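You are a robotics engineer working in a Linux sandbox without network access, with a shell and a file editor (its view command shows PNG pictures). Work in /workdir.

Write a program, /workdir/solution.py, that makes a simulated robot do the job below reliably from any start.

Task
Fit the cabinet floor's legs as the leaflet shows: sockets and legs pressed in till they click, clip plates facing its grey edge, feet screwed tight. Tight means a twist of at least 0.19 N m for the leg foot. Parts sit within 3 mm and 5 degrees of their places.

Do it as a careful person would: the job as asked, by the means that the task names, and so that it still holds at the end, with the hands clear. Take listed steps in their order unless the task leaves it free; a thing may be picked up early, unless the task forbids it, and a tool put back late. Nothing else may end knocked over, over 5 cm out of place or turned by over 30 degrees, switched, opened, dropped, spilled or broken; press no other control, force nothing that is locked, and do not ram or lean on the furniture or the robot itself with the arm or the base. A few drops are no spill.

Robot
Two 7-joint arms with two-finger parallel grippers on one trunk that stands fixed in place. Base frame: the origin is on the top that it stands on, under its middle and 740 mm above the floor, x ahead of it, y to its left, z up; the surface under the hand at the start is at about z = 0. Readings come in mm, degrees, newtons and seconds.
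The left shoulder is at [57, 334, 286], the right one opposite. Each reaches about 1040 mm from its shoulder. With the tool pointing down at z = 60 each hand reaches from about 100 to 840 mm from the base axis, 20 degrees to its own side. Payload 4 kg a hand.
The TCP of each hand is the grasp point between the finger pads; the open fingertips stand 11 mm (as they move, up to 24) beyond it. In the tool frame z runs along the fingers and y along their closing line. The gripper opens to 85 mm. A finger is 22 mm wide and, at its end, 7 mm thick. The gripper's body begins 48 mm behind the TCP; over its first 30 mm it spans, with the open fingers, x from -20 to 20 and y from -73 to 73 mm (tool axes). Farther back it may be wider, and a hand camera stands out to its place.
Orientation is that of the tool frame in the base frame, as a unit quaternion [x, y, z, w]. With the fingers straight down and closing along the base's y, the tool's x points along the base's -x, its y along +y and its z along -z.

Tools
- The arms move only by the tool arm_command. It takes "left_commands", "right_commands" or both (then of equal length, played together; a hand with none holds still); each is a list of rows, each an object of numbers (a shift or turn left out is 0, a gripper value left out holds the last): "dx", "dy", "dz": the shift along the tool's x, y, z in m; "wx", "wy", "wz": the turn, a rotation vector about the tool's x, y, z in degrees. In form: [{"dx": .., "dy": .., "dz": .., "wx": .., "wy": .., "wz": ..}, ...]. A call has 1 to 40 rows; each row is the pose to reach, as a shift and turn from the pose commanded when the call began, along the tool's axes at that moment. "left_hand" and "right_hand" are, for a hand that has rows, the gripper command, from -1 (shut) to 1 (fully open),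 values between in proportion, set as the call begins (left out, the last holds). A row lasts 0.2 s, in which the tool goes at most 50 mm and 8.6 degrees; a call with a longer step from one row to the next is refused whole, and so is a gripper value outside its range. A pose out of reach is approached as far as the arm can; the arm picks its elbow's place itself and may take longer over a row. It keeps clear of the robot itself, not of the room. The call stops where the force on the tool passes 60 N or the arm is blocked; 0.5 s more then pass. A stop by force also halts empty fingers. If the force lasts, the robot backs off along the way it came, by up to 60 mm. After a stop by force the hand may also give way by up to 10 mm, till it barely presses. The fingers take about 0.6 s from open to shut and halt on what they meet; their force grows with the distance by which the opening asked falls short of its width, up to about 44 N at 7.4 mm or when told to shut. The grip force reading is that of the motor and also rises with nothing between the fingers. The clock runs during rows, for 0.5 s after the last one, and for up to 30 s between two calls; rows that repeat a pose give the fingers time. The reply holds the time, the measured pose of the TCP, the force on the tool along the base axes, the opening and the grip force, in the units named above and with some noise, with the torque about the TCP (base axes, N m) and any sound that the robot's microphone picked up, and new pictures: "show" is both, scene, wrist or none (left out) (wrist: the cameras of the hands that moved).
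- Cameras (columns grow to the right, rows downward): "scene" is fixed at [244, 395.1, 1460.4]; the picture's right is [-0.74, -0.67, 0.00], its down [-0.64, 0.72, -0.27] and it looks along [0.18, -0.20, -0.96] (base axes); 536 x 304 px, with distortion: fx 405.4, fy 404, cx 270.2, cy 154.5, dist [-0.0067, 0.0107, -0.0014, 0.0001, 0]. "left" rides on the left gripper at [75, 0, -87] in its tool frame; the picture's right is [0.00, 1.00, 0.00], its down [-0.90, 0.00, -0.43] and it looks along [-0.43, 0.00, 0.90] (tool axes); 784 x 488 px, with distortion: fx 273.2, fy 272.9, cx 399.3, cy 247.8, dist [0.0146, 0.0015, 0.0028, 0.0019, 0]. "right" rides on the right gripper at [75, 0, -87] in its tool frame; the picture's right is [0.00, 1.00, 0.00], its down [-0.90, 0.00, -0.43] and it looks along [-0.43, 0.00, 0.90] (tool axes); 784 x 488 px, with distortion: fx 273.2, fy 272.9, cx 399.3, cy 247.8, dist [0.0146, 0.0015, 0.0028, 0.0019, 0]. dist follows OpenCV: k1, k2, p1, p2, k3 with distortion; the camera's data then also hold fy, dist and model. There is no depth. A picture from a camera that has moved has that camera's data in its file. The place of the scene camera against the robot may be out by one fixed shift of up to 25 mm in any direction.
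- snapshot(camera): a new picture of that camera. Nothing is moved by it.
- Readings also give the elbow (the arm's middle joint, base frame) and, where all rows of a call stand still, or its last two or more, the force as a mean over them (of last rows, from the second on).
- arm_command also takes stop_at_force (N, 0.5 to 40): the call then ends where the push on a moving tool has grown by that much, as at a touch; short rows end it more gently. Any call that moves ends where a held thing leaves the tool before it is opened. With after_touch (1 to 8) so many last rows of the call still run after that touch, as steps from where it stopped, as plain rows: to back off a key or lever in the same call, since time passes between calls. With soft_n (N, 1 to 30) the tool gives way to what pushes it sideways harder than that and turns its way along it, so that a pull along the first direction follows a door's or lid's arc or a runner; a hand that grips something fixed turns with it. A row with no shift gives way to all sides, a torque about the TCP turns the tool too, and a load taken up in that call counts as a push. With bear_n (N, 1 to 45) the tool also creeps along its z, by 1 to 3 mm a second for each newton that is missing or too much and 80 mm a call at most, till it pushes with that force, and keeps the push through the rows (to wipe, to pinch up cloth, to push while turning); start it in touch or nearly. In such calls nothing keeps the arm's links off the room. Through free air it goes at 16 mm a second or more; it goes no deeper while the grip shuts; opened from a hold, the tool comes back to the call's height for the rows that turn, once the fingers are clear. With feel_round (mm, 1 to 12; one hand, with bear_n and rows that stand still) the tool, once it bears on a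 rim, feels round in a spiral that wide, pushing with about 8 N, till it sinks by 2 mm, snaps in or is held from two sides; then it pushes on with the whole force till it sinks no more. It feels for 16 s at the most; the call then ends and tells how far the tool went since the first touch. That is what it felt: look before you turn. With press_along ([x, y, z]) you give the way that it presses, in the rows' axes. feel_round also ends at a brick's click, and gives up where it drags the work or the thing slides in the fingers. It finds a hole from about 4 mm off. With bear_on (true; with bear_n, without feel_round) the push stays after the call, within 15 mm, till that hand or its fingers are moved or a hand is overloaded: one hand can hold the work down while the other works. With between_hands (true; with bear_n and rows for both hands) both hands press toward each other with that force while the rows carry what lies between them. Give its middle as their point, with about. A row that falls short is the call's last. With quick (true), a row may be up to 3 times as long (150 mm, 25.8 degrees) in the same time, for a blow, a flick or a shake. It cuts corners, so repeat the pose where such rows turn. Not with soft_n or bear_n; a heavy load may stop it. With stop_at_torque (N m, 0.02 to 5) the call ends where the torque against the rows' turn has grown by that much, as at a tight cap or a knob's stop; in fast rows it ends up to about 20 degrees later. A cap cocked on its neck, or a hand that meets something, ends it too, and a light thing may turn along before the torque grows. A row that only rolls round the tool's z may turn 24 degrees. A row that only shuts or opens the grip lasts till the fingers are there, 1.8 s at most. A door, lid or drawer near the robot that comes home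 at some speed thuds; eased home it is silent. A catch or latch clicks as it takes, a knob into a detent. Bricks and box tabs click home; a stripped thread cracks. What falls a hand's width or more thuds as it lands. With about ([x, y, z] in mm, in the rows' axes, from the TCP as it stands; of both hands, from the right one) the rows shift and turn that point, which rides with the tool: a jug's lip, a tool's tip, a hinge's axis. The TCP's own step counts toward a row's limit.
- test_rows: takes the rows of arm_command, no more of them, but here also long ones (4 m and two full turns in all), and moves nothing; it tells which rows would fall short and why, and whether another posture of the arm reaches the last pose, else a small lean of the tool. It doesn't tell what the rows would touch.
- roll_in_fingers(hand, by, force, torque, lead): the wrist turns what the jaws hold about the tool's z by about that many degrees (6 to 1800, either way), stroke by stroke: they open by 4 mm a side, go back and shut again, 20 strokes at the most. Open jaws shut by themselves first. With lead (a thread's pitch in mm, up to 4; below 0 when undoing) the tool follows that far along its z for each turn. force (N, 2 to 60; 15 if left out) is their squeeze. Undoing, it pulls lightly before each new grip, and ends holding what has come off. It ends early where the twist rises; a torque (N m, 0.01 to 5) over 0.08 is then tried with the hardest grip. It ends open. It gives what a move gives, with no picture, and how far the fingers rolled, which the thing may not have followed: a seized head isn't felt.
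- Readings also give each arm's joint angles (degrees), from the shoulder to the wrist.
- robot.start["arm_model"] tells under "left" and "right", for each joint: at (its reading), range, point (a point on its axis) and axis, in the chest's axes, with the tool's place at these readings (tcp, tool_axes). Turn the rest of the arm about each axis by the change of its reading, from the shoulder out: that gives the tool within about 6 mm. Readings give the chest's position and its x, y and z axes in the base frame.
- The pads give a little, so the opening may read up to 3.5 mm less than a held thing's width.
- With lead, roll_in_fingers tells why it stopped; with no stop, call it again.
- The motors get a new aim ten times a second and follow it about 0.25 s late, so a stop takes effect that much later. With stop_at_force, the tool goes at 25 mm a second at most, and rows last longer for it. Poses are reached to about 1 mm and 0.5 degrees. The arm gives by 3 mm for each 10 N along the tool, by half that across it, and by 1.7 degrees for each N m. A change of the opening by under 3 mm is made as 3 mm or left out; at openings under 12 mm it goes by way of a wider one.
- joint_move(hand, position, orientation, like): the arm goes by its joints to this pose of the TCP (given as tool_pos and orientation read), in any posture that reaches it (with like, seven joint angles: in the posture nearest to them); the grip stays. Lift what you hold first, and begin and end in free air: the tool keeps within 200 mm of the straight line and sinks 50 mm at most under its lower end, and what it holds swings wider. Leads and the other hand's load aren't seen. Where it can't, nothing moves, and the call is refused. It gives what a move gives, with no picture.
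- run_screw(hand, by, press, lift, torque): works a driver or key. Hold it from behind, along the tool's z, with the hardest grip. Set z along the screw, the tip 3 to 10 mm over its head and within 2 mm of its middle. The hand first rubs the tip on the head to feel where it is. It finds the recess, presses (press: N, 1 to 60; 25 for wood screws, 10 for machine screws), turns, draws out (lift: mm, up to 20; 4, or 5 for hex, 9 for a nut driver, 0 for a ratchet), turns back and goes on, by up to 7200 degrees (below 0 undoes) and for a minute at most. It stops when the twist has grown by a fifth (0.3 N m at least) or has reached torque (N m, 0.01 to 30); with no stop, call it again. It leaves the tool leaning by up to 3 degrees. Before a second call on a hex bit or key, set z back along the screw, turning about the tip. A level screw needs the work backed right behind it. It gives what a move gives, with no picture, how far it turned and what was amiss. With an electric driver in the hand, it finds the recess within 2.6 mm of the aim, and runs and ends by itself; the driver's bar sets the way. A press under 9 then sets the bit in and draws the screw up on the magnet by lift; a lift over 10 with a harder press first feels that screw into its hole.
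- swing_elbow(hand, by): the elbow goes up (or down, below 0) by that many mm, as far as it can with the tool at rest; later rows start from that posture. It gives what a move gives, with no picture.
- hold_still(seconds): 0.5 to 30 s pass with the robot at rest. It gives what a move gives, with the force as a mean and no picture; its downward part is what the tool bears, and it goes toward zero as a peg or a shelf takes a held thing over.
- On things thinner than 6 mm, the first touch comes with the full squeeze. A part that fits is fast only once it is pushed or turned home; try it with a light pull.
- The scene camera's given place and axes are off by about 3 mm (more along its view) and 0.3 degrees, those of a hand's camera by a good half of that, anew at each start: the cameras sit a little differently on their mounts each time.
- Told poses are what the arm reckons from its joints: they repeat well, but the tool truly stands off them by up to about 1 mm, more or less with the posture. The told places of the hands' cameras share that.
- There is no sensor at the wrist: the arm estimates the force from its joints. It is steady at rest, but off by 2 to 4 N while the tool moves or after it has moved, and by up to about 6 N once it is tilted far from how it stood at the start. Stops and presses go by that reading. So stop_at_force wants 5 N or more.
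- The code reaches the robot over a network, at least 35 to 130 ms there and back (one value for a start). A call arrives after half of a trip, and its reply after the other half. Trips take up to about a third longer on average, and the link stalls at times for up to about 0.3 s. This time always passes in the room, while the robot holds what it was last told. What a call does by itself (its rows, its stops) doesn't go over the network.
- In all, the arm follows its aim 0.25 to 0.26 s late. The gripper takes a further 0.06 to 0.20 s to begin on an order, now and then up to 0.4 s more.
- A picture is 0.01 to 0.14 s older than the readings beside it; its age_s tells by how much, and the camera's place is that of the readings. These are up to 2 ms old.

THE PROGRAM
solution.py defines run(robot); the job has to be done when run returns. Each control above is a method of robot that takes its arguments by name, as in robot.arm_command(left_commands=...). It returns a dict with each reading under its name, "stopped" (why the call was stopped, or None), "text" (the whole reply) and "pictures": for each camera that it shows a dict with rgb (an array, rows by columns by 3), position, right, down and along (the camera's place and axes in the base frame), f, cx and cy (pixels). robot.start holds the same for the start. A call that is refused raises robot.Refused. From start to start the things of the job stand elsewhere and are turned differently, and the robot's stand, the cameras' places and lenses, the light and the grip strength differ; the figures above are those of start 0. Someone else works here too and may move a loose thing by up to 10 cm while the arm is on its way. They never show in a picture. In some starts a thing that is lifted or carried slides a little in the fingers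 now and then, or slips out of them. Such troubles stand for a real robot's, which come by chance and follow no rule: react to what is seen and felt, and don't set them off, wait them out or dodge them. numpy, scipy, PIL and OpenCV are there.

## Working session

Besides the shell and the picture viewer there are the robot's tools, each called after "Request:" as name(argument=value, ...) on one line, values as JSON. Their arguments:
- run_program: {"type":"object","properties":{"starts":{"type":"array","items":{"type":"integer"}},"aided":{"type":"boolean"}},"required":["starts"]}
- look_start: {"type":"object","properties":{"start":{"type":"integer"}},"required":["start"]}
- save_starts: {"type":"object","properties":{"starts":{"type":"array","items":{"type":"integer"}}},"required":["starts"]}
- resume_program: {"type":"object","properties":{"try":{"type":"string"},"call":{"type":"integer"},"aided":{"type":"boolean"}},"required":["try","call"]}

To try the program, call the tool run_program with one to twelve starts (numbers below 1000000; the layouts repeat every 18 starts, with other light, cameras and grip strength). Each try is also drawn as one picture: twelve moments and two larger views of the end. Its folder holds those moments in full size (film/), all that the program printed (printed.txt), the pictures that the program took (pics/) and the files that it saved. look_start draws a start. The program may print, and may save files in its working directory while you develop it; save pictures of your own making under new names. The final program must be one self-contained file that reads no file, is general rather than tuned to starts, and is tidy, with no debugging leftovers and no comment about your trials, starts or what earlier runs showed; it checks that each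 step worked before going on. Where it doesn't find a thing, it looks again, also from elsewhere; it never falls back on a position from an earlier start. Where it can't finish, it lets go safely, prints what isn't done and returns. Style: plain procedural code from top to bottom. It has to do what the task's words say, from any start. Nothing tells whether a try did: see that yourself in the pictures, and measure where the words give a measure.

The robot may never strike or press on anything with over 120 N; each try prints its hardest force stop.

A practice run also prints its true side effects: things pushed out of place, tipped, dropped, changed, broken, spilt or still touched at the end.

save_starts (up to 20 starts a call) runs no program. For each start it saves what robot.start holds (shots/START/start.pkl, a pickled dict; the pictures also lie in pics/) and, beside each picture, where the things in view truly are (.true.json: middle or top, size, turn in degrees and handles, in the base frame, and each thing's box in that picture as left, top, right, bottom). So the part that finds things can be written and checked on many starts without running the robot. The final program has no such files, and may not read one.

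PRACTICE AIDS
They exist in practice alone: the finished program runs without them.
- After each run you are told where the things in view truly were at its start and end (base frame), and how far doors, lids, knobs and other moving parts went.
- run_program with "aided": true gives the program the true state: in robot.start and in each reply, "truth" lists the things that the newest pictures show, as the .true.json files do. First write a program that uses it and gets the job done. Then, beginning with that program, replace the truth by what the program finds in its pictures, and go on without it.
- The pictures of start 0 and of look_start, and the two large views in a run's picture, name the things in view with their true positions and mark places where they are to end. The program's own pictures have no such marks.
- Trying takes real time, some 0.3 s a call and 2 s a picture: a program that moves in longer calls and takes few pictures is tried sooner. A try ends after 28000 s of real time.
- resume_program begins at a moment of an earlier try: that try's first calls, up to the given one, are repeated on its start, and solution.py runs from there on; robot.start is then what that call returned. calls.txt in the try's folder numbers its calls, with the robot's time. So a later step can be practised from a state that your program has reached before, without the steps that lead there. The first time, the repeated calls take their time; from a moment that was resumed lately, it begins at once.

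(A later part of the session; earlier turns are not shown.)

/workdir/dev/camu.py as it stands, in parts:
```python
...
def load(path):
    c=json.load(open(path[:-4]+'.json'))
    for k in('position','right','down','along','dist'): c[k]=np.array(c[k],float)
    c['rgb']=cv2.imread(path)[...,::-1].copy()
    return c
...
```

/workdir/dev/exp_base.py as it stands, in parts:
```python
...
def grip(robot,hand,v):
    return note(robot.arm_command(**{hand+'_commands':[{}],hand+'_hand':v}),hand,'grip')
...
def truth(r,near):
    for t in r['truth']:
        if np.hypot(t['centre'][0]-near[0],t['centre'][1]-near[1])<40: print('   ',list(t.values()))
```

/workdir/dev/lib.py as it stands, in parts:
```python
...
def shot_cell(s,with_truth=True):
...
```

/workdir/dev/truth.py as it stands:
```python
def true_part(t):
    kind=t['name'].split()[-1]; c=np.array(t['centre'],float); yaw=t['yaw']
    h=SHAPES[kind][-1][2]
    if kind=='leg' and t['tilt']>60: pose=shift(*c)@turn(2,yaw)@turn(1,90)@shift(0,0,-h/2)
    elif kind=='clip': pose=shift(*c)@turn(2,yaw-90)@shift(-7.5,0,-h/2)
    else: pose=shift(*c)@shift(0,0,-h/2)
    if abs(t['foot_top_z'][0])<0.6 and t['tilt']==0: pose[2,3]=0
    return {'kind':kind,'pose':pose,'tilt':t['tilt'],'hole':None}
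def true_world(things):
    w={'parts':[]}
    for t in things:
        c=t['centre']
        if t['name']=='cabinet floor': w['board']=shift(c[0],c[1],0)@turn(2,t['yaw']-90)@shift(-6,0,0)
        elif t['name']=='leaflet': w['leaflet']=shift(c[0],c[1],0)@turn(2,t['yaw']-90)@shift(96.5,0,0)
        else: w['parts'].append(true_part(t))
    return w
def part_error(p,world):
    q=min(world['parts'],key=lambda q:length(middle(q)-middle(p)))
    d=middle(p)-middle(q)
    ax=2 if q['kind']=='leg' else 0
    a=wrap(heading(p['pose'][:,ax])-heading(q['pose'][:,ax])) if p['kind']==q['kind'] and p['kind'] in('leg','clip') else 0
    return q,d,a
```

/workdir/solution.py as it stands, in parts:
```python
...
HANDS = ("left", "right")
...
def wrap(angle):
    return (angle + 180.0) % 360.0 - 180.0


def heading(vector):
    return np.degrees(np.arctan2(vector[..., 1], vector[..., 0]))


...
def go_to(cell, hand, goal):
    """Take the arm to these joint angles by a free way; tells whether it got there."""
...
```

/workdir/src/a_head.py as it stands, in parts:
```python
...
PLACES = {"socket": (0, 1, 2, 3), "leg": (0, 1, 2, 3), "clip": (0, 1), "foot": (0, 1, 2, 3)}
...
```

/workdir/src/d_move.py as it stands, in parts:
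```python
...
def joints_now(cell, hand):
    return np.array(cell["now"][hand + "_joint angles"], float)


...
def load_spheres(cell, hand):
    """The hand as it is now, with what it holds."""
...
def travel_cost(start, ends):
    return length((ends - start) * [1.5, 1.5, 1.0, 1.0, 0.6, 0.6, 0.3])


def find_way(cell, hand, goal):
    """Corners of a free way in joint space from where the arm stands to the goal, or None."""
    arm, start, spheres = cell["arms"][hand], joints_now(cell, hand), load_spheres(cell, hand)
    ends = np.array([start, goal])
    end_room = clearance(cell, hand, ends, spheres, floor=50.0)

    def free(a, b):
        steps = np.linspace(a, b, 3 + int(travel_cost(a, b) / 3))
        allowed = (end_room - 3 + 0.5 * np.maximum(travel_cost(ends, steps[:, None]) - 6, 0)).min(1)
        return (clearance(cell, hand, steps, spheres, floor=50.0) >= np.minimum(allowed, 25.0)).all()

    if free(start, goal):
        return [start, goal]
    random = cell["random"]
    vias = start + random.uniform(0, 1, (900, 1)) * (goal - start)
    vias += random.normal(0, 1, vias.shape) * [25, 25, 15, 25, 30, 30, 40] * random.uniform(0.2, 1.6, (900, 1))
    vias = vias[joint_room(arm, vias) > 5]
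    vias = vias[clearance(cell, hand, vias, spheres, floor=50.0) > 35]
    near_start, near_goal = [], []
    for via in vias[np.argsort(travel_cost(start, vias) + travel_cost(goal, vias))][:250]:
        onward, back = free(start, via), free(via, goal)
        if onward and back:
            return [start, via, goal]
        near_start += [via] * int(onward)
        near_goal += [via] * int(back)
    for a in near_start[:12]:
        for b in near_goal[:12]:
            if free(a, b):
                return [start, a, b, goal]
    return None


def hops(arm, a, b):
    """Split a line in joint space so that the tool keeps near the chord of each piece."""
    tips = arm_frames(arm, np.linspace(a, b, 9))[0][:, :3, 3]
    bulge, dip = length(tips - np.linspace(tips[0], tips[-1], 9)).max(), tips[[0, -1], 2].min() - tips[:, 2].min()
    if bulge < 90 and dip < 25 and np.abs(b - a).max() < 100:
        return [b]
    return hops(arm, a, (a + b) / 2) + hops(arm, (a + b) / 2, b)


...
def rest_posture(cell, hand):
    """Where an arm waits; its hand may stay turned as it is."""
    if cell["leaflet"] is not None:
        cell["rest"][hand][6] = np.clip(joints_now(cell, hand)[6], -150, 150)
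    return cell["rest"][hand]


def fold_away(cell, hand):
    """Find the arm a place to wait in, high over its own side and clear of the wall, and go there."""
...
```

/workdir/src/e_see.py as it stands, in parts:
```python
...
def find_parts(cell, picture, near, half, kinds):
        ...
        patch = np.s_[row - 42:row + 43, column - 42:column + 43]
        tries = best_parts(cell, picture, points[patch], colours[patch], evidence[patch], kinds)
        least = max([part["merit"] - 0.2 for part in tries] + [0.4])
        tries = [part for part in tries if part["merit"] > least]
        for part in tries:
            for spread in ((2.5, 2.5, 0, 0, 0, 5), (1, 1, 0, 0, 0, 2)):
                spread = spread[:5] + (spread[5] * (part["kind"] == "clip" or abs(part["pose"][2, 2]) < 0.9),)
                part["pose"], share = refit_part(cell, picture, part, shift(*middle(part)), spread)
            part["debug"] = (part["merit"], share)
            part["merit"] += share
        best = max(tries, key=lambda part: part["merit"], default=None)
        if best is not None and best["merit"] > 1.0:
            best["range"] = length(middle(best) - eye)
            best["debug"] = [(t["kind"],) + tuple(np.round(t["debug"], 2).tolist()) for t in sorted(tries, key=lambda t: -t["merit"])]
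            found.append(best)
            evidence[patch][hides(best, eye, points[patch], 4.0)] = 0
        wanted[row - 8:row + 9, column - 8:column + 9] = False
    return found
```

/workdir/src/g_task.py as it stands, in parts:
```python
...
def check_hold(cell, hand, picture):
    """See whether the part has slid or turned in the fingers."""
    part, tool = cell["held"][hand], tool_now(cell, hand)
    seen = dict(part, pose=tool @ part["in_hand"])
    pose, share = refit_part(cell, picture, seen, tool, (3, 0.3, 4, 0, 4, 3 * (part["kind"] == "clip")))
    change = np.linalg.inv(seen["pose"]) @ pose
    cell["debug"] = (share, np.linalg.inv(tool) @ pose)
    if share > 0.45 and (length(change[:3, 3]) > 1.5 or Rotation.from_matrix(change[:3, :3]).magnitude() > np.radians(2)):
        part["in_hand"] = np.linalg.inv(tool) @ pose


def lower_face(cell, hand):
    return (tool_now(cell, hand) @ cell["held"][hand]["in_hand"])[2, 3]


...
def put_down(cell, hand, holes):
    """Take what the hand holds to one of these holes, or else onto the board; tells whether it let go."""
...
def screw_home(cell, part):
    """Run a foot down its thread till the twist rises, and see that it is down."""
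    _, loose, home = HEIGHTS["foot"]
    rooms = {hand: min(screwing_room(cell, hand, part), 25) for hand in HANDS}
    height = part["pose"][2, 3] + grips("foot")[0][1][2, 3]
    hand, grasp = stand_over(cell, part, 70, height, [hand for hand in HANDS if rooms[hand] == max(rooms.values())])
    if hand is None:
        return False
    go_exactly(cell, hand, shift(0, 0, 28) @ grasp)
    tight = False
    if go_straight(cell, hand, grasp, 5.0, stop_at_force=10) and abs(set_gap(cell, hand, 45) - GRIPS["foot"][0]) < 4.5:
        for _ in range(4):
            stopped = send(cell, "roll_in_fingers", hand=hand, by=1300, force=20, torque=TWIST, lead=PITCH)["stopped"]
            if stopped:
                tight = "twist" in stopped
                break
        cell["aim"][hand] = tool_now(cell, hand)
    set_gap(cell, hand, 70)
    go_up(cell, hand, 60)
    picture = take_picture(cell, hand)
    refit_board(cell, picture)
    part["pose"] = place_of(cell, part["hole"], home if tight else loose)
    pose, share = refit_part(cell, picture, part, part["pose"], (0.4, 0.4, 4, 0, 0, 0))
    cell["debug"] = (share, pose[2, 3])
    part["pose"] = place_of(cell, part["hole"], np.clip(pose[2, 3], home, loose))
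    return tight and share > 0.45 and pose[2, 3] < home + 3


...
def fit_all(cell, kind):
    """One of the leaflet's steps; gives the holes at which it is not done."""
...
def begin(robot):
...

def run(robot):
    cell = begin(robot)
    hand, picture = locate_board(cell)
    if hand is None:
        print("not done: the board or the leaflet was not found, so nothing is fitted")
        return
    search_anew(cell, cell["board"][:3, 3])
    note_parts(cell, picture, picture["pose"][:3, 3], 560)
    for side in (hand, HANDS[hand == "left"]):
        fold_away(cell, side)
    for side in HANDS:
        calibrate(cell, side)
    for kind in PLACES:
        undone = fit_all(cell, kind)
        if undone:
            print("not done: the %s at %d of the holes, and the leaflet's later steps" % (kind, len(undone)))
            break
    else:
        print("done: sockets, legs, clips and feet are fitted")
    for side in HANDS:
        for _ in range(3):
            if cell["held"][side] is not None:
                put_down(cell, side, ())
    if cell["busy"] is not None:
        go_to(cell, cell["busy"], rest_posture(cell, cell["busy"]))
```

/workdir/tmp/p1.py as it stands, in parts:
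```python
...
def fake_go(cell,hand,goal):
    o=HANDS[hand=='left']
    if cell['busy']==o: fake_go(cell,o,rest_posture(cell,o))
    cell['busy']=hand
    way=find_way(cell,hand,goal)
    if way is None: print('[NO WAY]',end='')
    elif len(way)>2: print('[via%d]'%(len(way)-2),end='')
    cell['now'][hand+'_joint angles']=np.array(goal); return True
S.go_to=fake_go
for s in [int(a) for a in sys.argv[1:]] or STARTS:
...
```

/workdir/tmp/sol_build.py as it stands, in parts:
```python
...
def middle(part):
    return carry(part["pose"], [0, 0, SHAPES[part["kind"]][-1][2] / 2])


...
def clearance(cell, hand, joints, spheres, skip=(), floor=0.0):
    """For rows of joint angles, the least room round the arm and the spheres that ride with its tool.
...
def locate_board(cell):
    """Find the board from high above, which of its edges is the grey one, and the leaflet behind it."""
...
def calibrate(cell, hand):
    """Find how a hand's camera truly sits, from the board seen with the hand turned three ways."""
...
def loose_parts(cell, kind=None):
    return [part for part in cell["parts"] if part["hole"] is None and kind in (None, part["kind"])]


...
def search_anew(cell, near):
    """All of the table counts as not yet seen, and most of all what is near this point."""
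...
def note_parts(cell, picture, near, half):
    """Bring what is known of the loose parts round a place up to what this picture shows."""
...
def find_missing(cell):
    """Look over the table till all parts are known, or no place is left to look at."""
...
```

```bash
cd /workdir; python3 - <<'E'
p='src/d_move.py'; s=open(p).read()
old=s[s.index('def find_way('):s.index('def hops(')]
new='''def find_way(cell, hand, goal):
    """Corners of a free way in joint space from where the arm stands to the goal, or None.

    Two trees grow from the ends till they meet. Near the ends the way may be as tight as they are.
    """
    arm, start, spheres = cell["arms"][hand], joints_now(cell, hand), load_spheres(cell, hand)
    ends = np.array([start, goal])
    end_room = clearance(cell, hand, ends, spheres, floor=50.0)

    def advance(a, b):
        steps = np.linspace(a, b, 3 + int(travel_cost(a, b) / 3))
        allowed = (end_room - 3 + 0.3 * np.maximum(travel_cost(ends, steps[:, None]) - 6, 0)).min(1)
        for k in range(0, len(steps), 12):
            tight = clearance(cell, hand, steps[k:k + 12], spheres, floor=50.0) < np.minimum(allowed[k:k + 12], 25.0)
            if tight.any():
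                return steps[max(k + np.argmax(tight) - 3, 0)]
        return b

    def grow(tree, target):
        branch = min(tree, key=lambda branch: travel_cost(branch[-1], target))
        tree.append(branch + [advance(branch[-1], target)])
        return tree[-1]

    trees, random = ([[start]], [[goal]]), cell["random"]
    for count in range(600):
        target = start + random.uniform(0, 1) * (goal - start)
        target += random.normal(0, min(0.5 + count / 60, 2), 7) * [25, 25, 15, 25, 30, 30, 30]
        target = np.clip(target, arm["range"][:, 0] + 5, arm["range"][:, 1] - 5) if count else goal
        target[3] = max(target[3], min(start[3], 20))
        first = grow(trees[count % 2], target)
        second = grow(trees[1 - count % 2], first[-1])
        if second[-1] is first[-1]:
            way = (first + second[-2::-1])[::1 - 2 * (count % 2)]
            break
    else:
        return None
    for _ in range(3):
        fine = np.vstack([np.linspace(a, b, 4)[:-1] for a, b in zip(way, way[1:])] + [goal])
        way, k = [start], 0
        while k < len(fine) - 1:
            k = next((j for j in range(len(fine) - 1, k, -1) if np.array_equal(advance(fine[k], fine[j]), fine[j])), k + 1)
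            way.append(fine[k])
    return way


'''
s=s.replace(old,new)
open(p,'w').write(s)
p='tmp/p1.py'; s=open(p).read()
s=s.replace("""    elif len(way)>2: print('[via%d]'%(len(way)-2),end='')""","""    elif len(way)>2:
        extra=sum(travel_cost(a,b) for a,b in zip(way,way[1:]))-travel_cost(way[0],way[-1])
        print('[v%d+%d]'%(len(way)-2,extra),end='')""")
open(p,'w').write(s)
E
python3 -c "
exec(open('/workdir/dev/lib.py').read())
cell,st,t=shot_cell(1); print(cell['arms']['left']['range'])"
python3 tmp/p1.py 0 1 6 10
```

```text
[[-175.  175.]
 [-126.  126.]
 [-175.  175.]
 [   2.  145.]
 [-175.  175.]
 [-117.  117.]
 [-175.  175.]]

== 0 14 [np.float64(-50.0), np.float64(15.0)]
s:l+0>0(10,0.3s) s:l-30>2(8,0.2s) [v1+8]s:l-45>1(25,0.2s) [v1+18][v1+11]s:l+60>3(26,0.4s) 
l:l-45>3(16,0.2s) [v1+4]l:l-45>1(21,0.3s) [v1+4]l:r+90>STAGE(19,0.9s) l:r+60>0(18,0.3s) [v1+24][v1+21]l:r-110>STAGE(17,0.9s) l:l+45>2(17,0.2s) 
[v1+7]c:l+0>0(17,0.2s) [v1+40]c:l-30>1(26,0.4s) 
f:l+0>3(18,0.2s) screw [68, 52] [v1+9]f:l+0>1(16,0.2s) screw [50, 50] [v1+4][v2+6]f:l+0>0(38,0.4s) screw [68, -99] f:l-15>2(34,0.2s) screw [-99, 50] 

== 1 14 [np.float64(-50.0), np.float64(-50.0)]
s:l+0>3(9,0.6s) s:l-15>2(31,0.6s) s:l-30>1(36,0.7s) [v2+43][v2+41]s:l-30>0(75,1.1s) 
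[v1+0]l:l-45>1(17,0.3s) [v1+16]l:l-45>3(21,0.2s) [v2+24][v1+3]l:l-45>2(28,0.3s) [v1+7][v1+71]l:l+60>0(57,0.7s) 
[v1+8][v1+0]c:l+0>1(33,0.4s) [v1+1]c:l-30>0(49,0.5s) 
f:l+0>3(13,0.3s) screw [68, 68] f:l+0>1(15,0.2s) screw [50, 50] f:l+0>2(70,0.3s) screw [68, 68] [v1+1]f:l-30>0(50,0.6s) screw [-99, -26] 

== 6 14 [np.float64(-50.0), np.float64(-50.0)]
s:r+0>2(10,0.5s) s:r+0>0(9,0.1s) s:r+0>3(34,0.1s) [v1+2]s:r-30>1(32,0.3s) 
[v1+66]l:r-45>3(23,0.6s) [v1+10][v1+30][v1+3]l:l-45>1(21,0.7s) [v1+0][v2+15]l:r-60>0(70,0.9s) [v1+6][v1+8]l:l-110>STAGE(17,0.6s) [v1+16]l:l-45>2(24,0.3s) 
[v5+28][v1+1]c:l+0>1(36,0.7s) c:r+0>0(21,0.3s) 
f:r+0>3(17,0.3s) screw [68, 68] [v1+3]f:r+0>2(29,0.3s) screw [68, 68] f:r-30>1(26,0.6s) screw [16, 50] f:r-30>0(15,0.4s) screw [50, 16] 

== 10 14 [np.float64(-50.0), np.float64(15.0)]
s:r+0>2(11,0.2s) s:r-15>0(8,0.2s) [v1+17]s:r-30>3(19,0.3s) [v1+12][v1+7]s:r+60>1(20,0.3s) 
[v1+0][v1+1]l:r+60>1(16,0.5s) [v3+4][v2+182]l:l+45>2(19,2.0s) [v1+92][v1+13]l:l-90>STAGE(24,0.9s) l:l-45>0(21,0.1s) [v1+10]l:r-110>STAGE(15,0.6s) [v1+17]l:r-45>3(21,0.2s) 
c:l+0>0(14,0.3s) [v1+4]c:r+15>1(67,0.4s) 
f:r+0>3(10,0.1s) screw [68, 52] f:r+0>1(10,0.1s) screw [50, 50] [v1+4]f:r-15>2(26,0.3s) screw [-99, 52] f:r-15>0(31,0.1s) screw [50, -99] 
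```

```bash
cd /workdir; python3 tmp/p1.py 7 8 9 12 13 14 15 16 17; python3 -c "
import json;d=json.load(open('shots/1/pics/000_left.true.json'));print(d.keys());print(d['things'][:3])"
```

```text
== 7 14 [np.float64(-50.0), np.float64(-50.0)]
[v1+4]s:r+0>0(11,0.5s) s:r-15>2(7,0.1s) [v1+17]s:r-30>3(21,0.4s) [v1+0][v1+47]s:r-45>1(21,0.4s) 
[v1+0][v1+15]l:r-45>0(18,0.3s) [v1+4][v1+3]l:r+45>3(16,0.3s) [v1+1]l:r-60>2(18,0.2s) [v1+31][v2+79]l:r-60>1(45,0.8s) 
[v1+6]c:l+0>1(32,0.4s) [v1+0]c:l-15>0(53,0.3s) 
f:l+0>3(14,0.2s) screw [68, 68] f:l+0>1(12,0.1s) screw [50, 50] f:l-15>2(35,0.2s) screw [68, 68] f:l+15>0(66,0.2s) screw [-99, 21] 

== 8 11 [np.float64(-50.0), np.float64(-50.0)]
s:l+0>3(32,0.1s) s:l-15>2(12,0.2s) s:l-30>0(23,0.2s) 
l:l-45>3(16,0.2s) [v1+18][v1+26]l:l-45>1(22,0.4s) [v1+24][v1+13]l:l-60>2(21,0.3s) [v1+4][v1+17]l:l-60>0(34,0.3s) 
[v1+19]c:l+0>1(42,0.2s) [v1+0]c:l-15>0(58,0.4s) 
[v1+0]f:l+0>3(10,0.2s) screw [68, 68] f:l+0>1(28,0.1s) screw [50, 38] 

== 9 14 [np.float64(-50.0), np.float64(-50.0)]
s:l+0>3(40,0.2s) s:l+0>2(39,0.1s) s:l-15>1(35,0.1s) s:l-30>0(38,0.2s) 
[v1+34][v1+13]l:l-45>3(24,0.3s) [v1+32][v1+17]l:l-45>2(17,0.3s) [v2+38][v1+47]l:l-45>1(24,0.3s) [v1+0][v2+18]l:l+60>0(48,0.5s) 
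[v1+58][v1+19]c:l+0>1(27,0.3s) [v2+6]c:l-15>0(59,0.5s) 
f:l+0>3(25,0.2s) screw [68, 68] f:l+0>1(40,0.1s) screw [50, 38] [v1+9]f:l+0>2(29,0.2s) screw [68, -99] [v1+0][v1+0]f:l-15>0(60,0.3s) screw [-99, 16] 

== 12 12 [np.float64(-50.0), np.float64(-50.0)]
s:l+0>3(25,0.3s) [v1+8][v1+39]s:l+15>1(17,0.4s) 
l:l-45>3(18,0.2s) [v1+15]l:r-45>2(34,0.4s) [v1+3]l:r-45>0(43,0.3s) [v1+7]l:r-30>1(75,0.3s) 
[v1+7]c:l+0>1(43,0.4s) [v1+6]c:l-30>0(51,0.4s) 
[v1+0]f:l+0>1(10,0.1s) screw [12, 68] [v1+2][v2+175]f:l+0>3(20,0.6s) screw [50, 50] [v1+15]f:l-15>2(26,0.3s) screw [68, 65] f:l-15>0(62,0.2s) screw [-99, -19] 

== 13 13 [np.float64(-50.0), np.float64(-50.0)]
s:l+0>3(35,0.1s) s:l+0>2(41,0.1s) s:l-15>1(36,0.2s) s:l-30>0(23,0.2s) 
l:l-45>3(18,0.2s) [v1+1][v1+13]l:l-60>0(16,0.4s) [v1+15][v1+10]l:l-60>2(29,0.4s) l:r+45>1(20,0.2s) 
[v1+2]c:l+0>1(61,0.4s) 
f:l+0>3(26,0.1s) screw [68, 68] f:l+0>1(13,0.1s) screw [50, 38] f:l+0>2(37,0.1s) screw [68, -99] f:l-30>0(16,0.2s) screw [-99, 16] 

== 14 14 [np.float64(-50.0), np.float64(-50.0)]
[v1+9]s:l+0>3(32,0.4s) s:l-15>1(9,0.3s) s:l-15>2(28,0.2s) s:l-15>0(52,0.1s) 
[v1+2]l:l-45>3(17,0.2s) [v1+10][v1+31]l:l-60>0(19,0.4s) [v1+31][v1+37]l:l-60>2(18,0.4s) l:r+45>1(25,0.2s) 
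[v1+26][v1+30]c:r+30>1(39,0.7s) [v1+0]c:l-30>0(44,0.6s) 
[v1+0]f:l+0>1(17,0.4s) screw [68, 63] f:l+0>3(15,0.3s) screw [50, 50] [v1+0][v1+26]f:l+0>2(47,0.4s) screw [66, 66] [v1+0]f:l-30>0(37,0.5s) screw [-99, 22] 

== 15 13 [np.float64(-50.0), np.float64(-50.0)]
s:l+15>2(29,0.3s) s:l+0>3(33,0.1s) s:l-30>0(37,0.2s) 
[v1+5]l:l-45>3(19,0.2s) [v2+14]l:l-45>1(20,0.2s) [v1+9]l:r+45>2(38,0.5s) [v1+11]l:l-45>0(27,0.4s) 
[v1+24]c:l+0>1(31,0.2s) c:l-15>0(58,0.3s) 
[v1+0]f:l+0>3(10,0.2s) screw [68, 68] f:l+0>1(11,0.1s) screw [50, 50] f:l+0>2(47,0.2s) screw [68, 68] [v1+4][v1+0]f:l-30>0(22,0.6s) screw [-99, 21] 

== 16 14 [np.float64(-50.0), np.float64(-50.0)]
s:l+0>3(41,0.2s) s:l+0>1(24,0.1s) s:l-15>2(16,0.2s) s:l-15>0(69,0.1s) 
[v1+4][v1+39]l:l-45>2(19,0.4s) [v1+12]l:l-60>3(17,0.3s) [v1+0]l:r-45>1(26,0.4s) [v1+9][v2+9][v2+65]l:l-60>0(64,1.3s) 
[v1+13][v2+50]c:l+0>1(36,0.4s) [v1+21][v1+2]c:l-15>0(63,0.6s) 
f:l+0>1(17,0.3s) screw [68, 63] f:l-15>3(20,0.3s) screw [50, 50] f:l-15>2(32,0.2s) screw [68, 68] f:l-15>0(51,0.2s) screw [-99, 22] 

== 17 14 [np.float64(-50.0), np.float64(-50.0)]
s:l+0>3(39,0.2s) s:l+0>2(43,0.1s) s:l-15>1(33,0.2s) s:l-30>0(23,0.2s) 
[v1+2]l:l-45>3(20,0.3s) [v1+0]l:l+45>1(21,0.2s) [v1+8][v2+37]l:r-45>0(22,0.7s) [v1+24]l:l-60>2(66,0.7s) 
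[v1+0][v1+0]c:l+0>1(62,0.3s) [v1+0][v1+12]c:l-15>0(56,0.5s) 
f:l+0>3(27,0.1s) screw [68, 68] f:l+0>1(12,0.2s) screw [50, 38] f:l+0>2(42,0.2s) screw [68, -99] [v1+8][v1+0]f:l+15>0(66,0.6s) screw [-99, 16] 
dict_keys(['time_s', 'things'])
[{'name': 'toe kick clip', 'centre': [352.0, 455.0, 9.0], 'size': [42.0, 57.0, 18.0], 'yaw': -18.0, 'tilt': 0, 'foot_top_z': [0.0, 18.0], 'box': [573, 96, 632, 139]}, {'name': 'toe kick clip', 'centre': [280.0, 541.0, 9.0], 'size': [42.0, 57.0, 18.0], 'yaw': -144.0, 'tilt': 0, 'foot_top_z': [0.0, 18.0], 'box': [666, 15, 738, 80]}, {'name': 'leg socket', 'centre': [173.0, 425.0, 18.0], 'size': [56.0, 56.0, 36.0], 'yaw': -14.0, 'tilt': 0, 'foot_top_z': [0.0, 37.0]}]
```

```bash
cd /workdir; python3 - <<'E'
p='src/g_task.py'; s=open(p).read()
s=s.replace('''    cell["debug"] = (share, np.linalg.inv(tool) @ pose)\n''','').replace('''    cell["debug"] = (share, pose[2, 3])\n''','')
open(p,'w').write(s)
p='src/e_see.py'; s=open(p).read()
s=s.replace('''            part["debug"] = (part["merit"], share)\n''','')
i=s.index('            best["debug"]'); j=s.index('\n',i)+1
s=s[:i]+s[j:]
open(p,'w').write(s)
E
cat > dev/logwrap.py <<'E'


import pickle as _pk, time as _tm, sys as _sys, base64 as _b64, traceback as _tb
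_L={'truth':None,'n':0}
def _say(*a): print(*a,file=_L['f'],flush=True)
def _r(v,n=1): return np.round(np.asarray(v,float),n).tolist()
class _Log:
    def __init__(s,r):
        s.r=r; s.start=r.start; s.Refused=r.Refused; _L['f']=open('log.txt','w'); s.t=_tm.time()
    def __getattr__(s,name):
        def call(**kw):
            hand=kw.get('hand') or kw.get('camera') or ('left' if 'left_commands' in kw else 'right')
            short={k:(np.round(v,0).astype(int).tolist() if k in('position','like') else round(v,2) if isinstance(v,float) else v) for k,v in kw.items() if not k.endswith('commands') and k not in('orientation','hand','camera','position','press_along','like')}
            if name=='arm_command':
                rows=kw[hand+'_commands']; short['n']=len(rows); short['to']=[round(rows[-1].get(k,0)*(1000 if k[0]=='d' else 1),1) for k in('dx','dy','dz','wx','wy','wz')]
            try: r=getattr(s.r,name)(**kw)
            except s.Refused as e:
                _say('   REFUSED',name,hand,short,kw.get('like'),e); _L['n']+=0; raise
            _L['n']+=1
            if name=='snapshot':
                if r.get('truth'): _L['truth']=true_world(r['truth']['things'] if isinstance(r['truth'],dict) else r['truth'])
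                _L['pics']=_L.get('pics',0)+1
                _say(_L['n'],'snap',hand); return r
            if name=='test_rows': return r
            extra=[l for l in r['text'].split('\n') if not l.startswith(('left_','right_','chest','time','left joints','right joints'))]
            off=''
            if name=='joint_move' and np.abs(np.array(kw['like'])-r[hand+'_joint angles']).max()>3: off='OFFPOSTURE'+str(_r(kw['like'],0))
            _say(_L['n'],'t%.0f'%r['time'],name[:5],hand[0],' '.join('%s=%s'%(k[:8],v) for k,v in short.items()),'->',r[hand+'_tool_pos'],'F',r[hand+'_ft_force'],'Tz',r[hand+'_wrist_torque'][2],'gap',r[hand+'_finger_gap'],'q',np.round(r[hand+'_joint angles']).astype(int).tolist(),off,[e.replace("the force on the tool changed by as much as was asked; the commanded pose now lies on the row's line, as far along as the tool got",'TOUCH') for e in extra] or '')
            return r
        return call
def _desc(p):
    s='%s%s'%(p['kind'],_r(middle(p)))
    if abs(p['pose'][2,2])<0.99 or p['pose'][2,2]<0: s+=' tilt%.0f>%.0f'%(np.degrees(np.arccos(p['pose'][2,2])),heading(p['pose'][:,2]))
    elif p['kind']=='clip': s+=' yaw%.1f'%heading(p['pose'][:,0])
    if 'merit' in p: s+=' m%.2f'%p['merit']
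    if _L['truth'] and _L['truth']['parts']:
        q,d,a=part_error(p,_L['truth']); s+=' err%s,%.0f%s'%(_r(d),a,'' if q['kind']==p['kind'] else ' WRONGKIND')
    return s
def _board(cell):
    b=cell['board']; s='board %s %.2f'%(_r(b[:2,3]),heading(b[:,0]))
    if _L['truth'] and 'board' in _L['truth']:
        t=_L['truth']['board']; s+=' err%s,%.1f'%(_r((b-t)[:2,3]),wrap(heading(b[:,0])-heading(t[:,0])))
    return s
def _hook(name,after=None,before=None):
    if name not in globals(): return
    f=globals()[name]
    def g(*a,**k):
        if before: before(*a,**k)
        t=_tm.process_time(); r=f(*a,**k)
        if after: after(r,*a,**k)
        return r
    globals()[name]=g
def _fit(r,*a,**k): _L['share']=r[2]
_hook('fit_edges',_fit)
_hook('refit_board',lambda r,cell,*a,**k:_say('   #',_board(cell),'share %.2f'%_L['share'],r))
_hook('find_board',lambda r,*a,**k:_say('   # find_board',None if r[0] is None else (_r(r[0][:2,3]),_r(heading(r[0][:,0]))),'grey %.3f'%r[1]))
_hook('find_leaflet',lambda r,*a,**k:_say('   # leaflet',None if r is None else (_r(r[:2,3]),_r(heading(r[:,0]))),'share %.2f'%_L['share'],'true',(_r(_L['truth']['leaflet'][:2,3]),_r(heading(_L['truth']['leaflet'][:,0]))) if _L['truth'] and 'leaflet' in _L['truth'] else None))
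_hook('find_parts',lambda r,*a,**k:[_say('   #   seen',_desc(p)) for p in r])
def _rp(r,cell,picture,part,*a,**k):
    if _sys._getframe(2).f_code.co_name!='find_parts': _say('   # refit',_sys._getframe(2).f_code.co_name,_desc(dict(part,pose=r[0])),'moved',_r(middle(dict(part,pose=r[0]))-middle(part)),'turned',_r(Rotation.from_matrix(r[0][:3,:3]@part['pose'][:3,:3].T).as_rotvec(degrees=True)),'share %.2f'%r[1])
_hook('refit_part',_rp)
_hook('calibrate',lambda r,cell,hand:_say('   # mount',hand,_r(cell['mount'][hand][:3,3],2),_r(Rotation.from_matrix(cell['mount'][hand][:3,:3]).as_rotvec(degrees=True),2),'share %.2f'%_L['share'],_board(cell)))
_hook('find_way',lambda r,*a:_say('   # NO WAY') if r is None else None)
def _state(cell):
    _pk.dump({k:v for k,v in cell.items() if k not in('robot','now')}|{'now':{k:v for k,v in cell['now'].items() if k not in('pictures','truth')}},open('state_%04d.pkl'%_L['n'],'wb'))
def _step(name,tell):
    def before(cell,*a,**k):
        if name!='pick_up': _state(cell)
        _say('##',name,tell(cell,*a,**k))
    _hook(name,lambda r,cell,*a,**k:_say('## ->',name,'OK' if r else 'FAILED'),before)
_hook('find_missing',None,lambda cell:_state(cell))
_hook('plan_pick',lambda r,cell,kind,holes:_say('## NO PLAN',kind,holes,[_desc(p) for p in loose_parts(cell,kind)]) if r is None else None)
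_step('pick_up',lambda cell,hand,part,grip,width,*a:'%s %s lean %.0f width %.0f'%(hand,_desc(part),np.degrees(np.arccos(-grip[2,2])),width))
_step('put_down',lambda cell,hand,holes:'%s %s %s'%(hand,cell['held'][hand]['kind'],holes))
_step('press_home',lambda cell,part:'%s hole %d'%(part['kind'],part['hole']))
_step('screw_home',lambda cell,part:'%s hole %d'%(part['kind'],part['hole']))
_hook('let_go',None,lambda cell,hand,hole,*a:_say('   # let go at',hole,'lower face %.1f'%lower_face(cell,hand)))
_run=run
def run(robot):
    w=_Log(robot)
    try:
        if globals().get('_STATE'):
            cell=_pk.loads(_b64.b64decode(_STATE)); cell['robot']=w; cell['now'].update(robot.start); _L['n']=_CALL
            _resumed(cell)
        else: _run(w)
    except Exception:
        _say(_tb.format_exc()); print(_tb.format_exc()[-600:])
    _say('real time %.0f'%(_tm.time()-w.t))
E
cat > dev/mk.py <<'E'
import sys,os,base64,glob
# mk.py [extra.py] [run_folder call]
src=''.join(open('/workdir/src/'+n).read() for n in sorted(os.listdir('/workdir/src')) if n.endswith('.py'))
args=sys.argv[1:]
if args==['final']: open('/workdir/solution.py','w').write(src); sys.exit()
src+='\n\n'+open('/workdir/dev/truth.py').read()+open('/workdir/dev/logwrap.py').read()
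src+='\ndef _resumed(cell):\n    do_job(cell)\n'
extra=[a for a in args if a.endswith('.py')]; args=[a for a in args if not a.endswith('.py')]
if args:
    f=glob.glob('/workdir/runs/%s*/**/state_%04d.pkl'%(args[0],int(args[1])),recursive=True)[0]
    src+='\n_CALL=%d\n_STATE=%r\n'%(int(args[1]),base64.b64encode(open(f,'rb').read()))
for e in extra: src+='\n'+open(e).read()
open('/workdir/solution.py','w').write(src)
E
python3 - <<'E'
p='/workdir/src/g_task.py'; s=open(p).read()
old=s[s.index('def run(robot):'):]
new='''def do_job(cell):
    for kind in PLACES:
        undone = fit_all(cell, kind)
        if undone:
            print("not done: the %s at %d of the holes, and the leaflet's later steps" % (kind, len(undone)))
            break
    else:
        print("done: sockets, legs, clips and feet are fitted")
    for side in HANDS:
        for _ in range(3):
            if cell["held"][side] is not None:
                put_down(cell, side, ())
    if cell["busy"] is not None:
        go_to(cell, cell["busy"], rest_posture(cell, cell["busy"]))


def run(robot):
    cell = begin(robot)
    hand, picture = locate_board(cell)
    if hand is None:
        print("not done: the board or the leaflet was not found, so nothing is fitted")
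        return
    search_anew(cell, cell["board"][:3, 3])
    note_parts(cell, picture, picture["pose"][:3, 3], 560)
    for side in (hand, HANDS[hand == "left"]):
        fold_away(cell, side)
    for side in HANDS:
        calibrate(cell, side)
    do_job(cell)
'''
s=s.replace(old,new); open(p,'w').write(s)
E
cat > dev/x_survey.py <<'E'
def do_job(cell):
    find_missing(cell)
    _say('ALL',[ (k,[p['kind'] for p in cell['parts']].count(k)) for k in PLACES])
    for p in cell['parts']: _say('   ',p['kind'],_r(middle(p)),'range %.0f'%p['range'])
    print([ (k,[p['kind'] for p in cell['parts']].count(k)) for k in PLACES])
E
python3 dev/mk.py dev/x_survey.py; python3 -c "import ast;ast.parse(open('/workdir/solution.py').read())"
```

```text
(no output)
```

Request:
run_program(starts=[1], aided=true)

```text
start 1: the program ran to its end; ended at 184 s after 60 calls; force stops 0; side effects: none; picture: runs/019_start1/film.png
truly, at the start (base frame, mm): toe kick clip middle [352.0, 455.0, 9.0], turned -18.0 degrees; toe kick clip middle [280.0, 541.0, 9.0], turned -144.0 degrees; leg socket middle [173.0, 425.0, 18.0], turned -14.0 degrees; cabinet leg middle [283.0, -122.0, 16.0], turned -82.0 degrees; leg foot middle [160.0, -321.0, 21.0], turned -59.0 degrees; leg socket middle [160.0, 532.0, 18.0], turned 30.0 degrees; cabinet leg middle [451.0, 16.0, 16.0], turned -96.0 degrees; leg foot middle [109.0, -160.0, 21.0], turned -123.0 degrees; leg socket middle [428.0, 123.0, 18.0], turned 137.0 degrees; cabinet leg middle [343.0, -328.0, 16.0], turned 108.0 degrees; leg foot middle [423.0, -269.0, 21.0], turned 161.0 degrees; leg socket middle [-12.0, 241.0, 18.0], turned 29.0 degrees; cabinet leg middle [237.0, -238.0, 16.0], turned 17.0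 degrees; leg foot middle [345.0, -152.0, 21.0], turned -32.0 degrees; leaflet middle [603.0, 63.0, 133.0], turned -92.0 degrees; cabinet floor middle [257.0, 150.0, 10.0], turned -90.0 degrees
truly, at the end (base frame, mm): toe kick clip middle [352.0, 455.0, 9.0], turned -18.0 degrees; toe kick clip middle [280.0, 541.0, 9.0], turned -144.0 degrees; leg socket middle [173.0, 425.0, 18.0], turned -14.0 degrees; cabinet leg middle [283.0, -122.0, 16.0], turned -82.0 degrees; leg foot middle [160.0, -321.0, 21.0], turned -59.0 degrees; leg socket middle [160.0, 532.0, 18.0], turned 30.0 degrees; cabinet leg middle [451.0, 16.0, 16.0], turned -96.0 degrees; leg foot middle [109.0, -160.0, 21.0], turned -123.0 degrees; leg socket middle [428.0, 123.0, 18.0], turned 137.0 degrees; cabinet leg middle [343.0, -328.0, 16.0], turned 108.0 degrees; leg foot middle [423.0, -269.0, 21.0], turned 161.0 degrees; leg socket middle [-12.0, 241.0, 18.0], turned 29.0 degrees; cabinet leg middle [237.0, -238.0, 16.0], turned 17.0 degrees; leg foot middle [345.0, -152.0, 21.0], turned -32.0 degrees; leaflet middle [603.0, 63.0, 133.0], turned -92.0 degrees; cabinet floor middle [257.0, 150.0, 10.0], turned -90.0 degrees
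[('socket', 4), ('leg', 4), ('clip', 2), ('foot', 4)]
```

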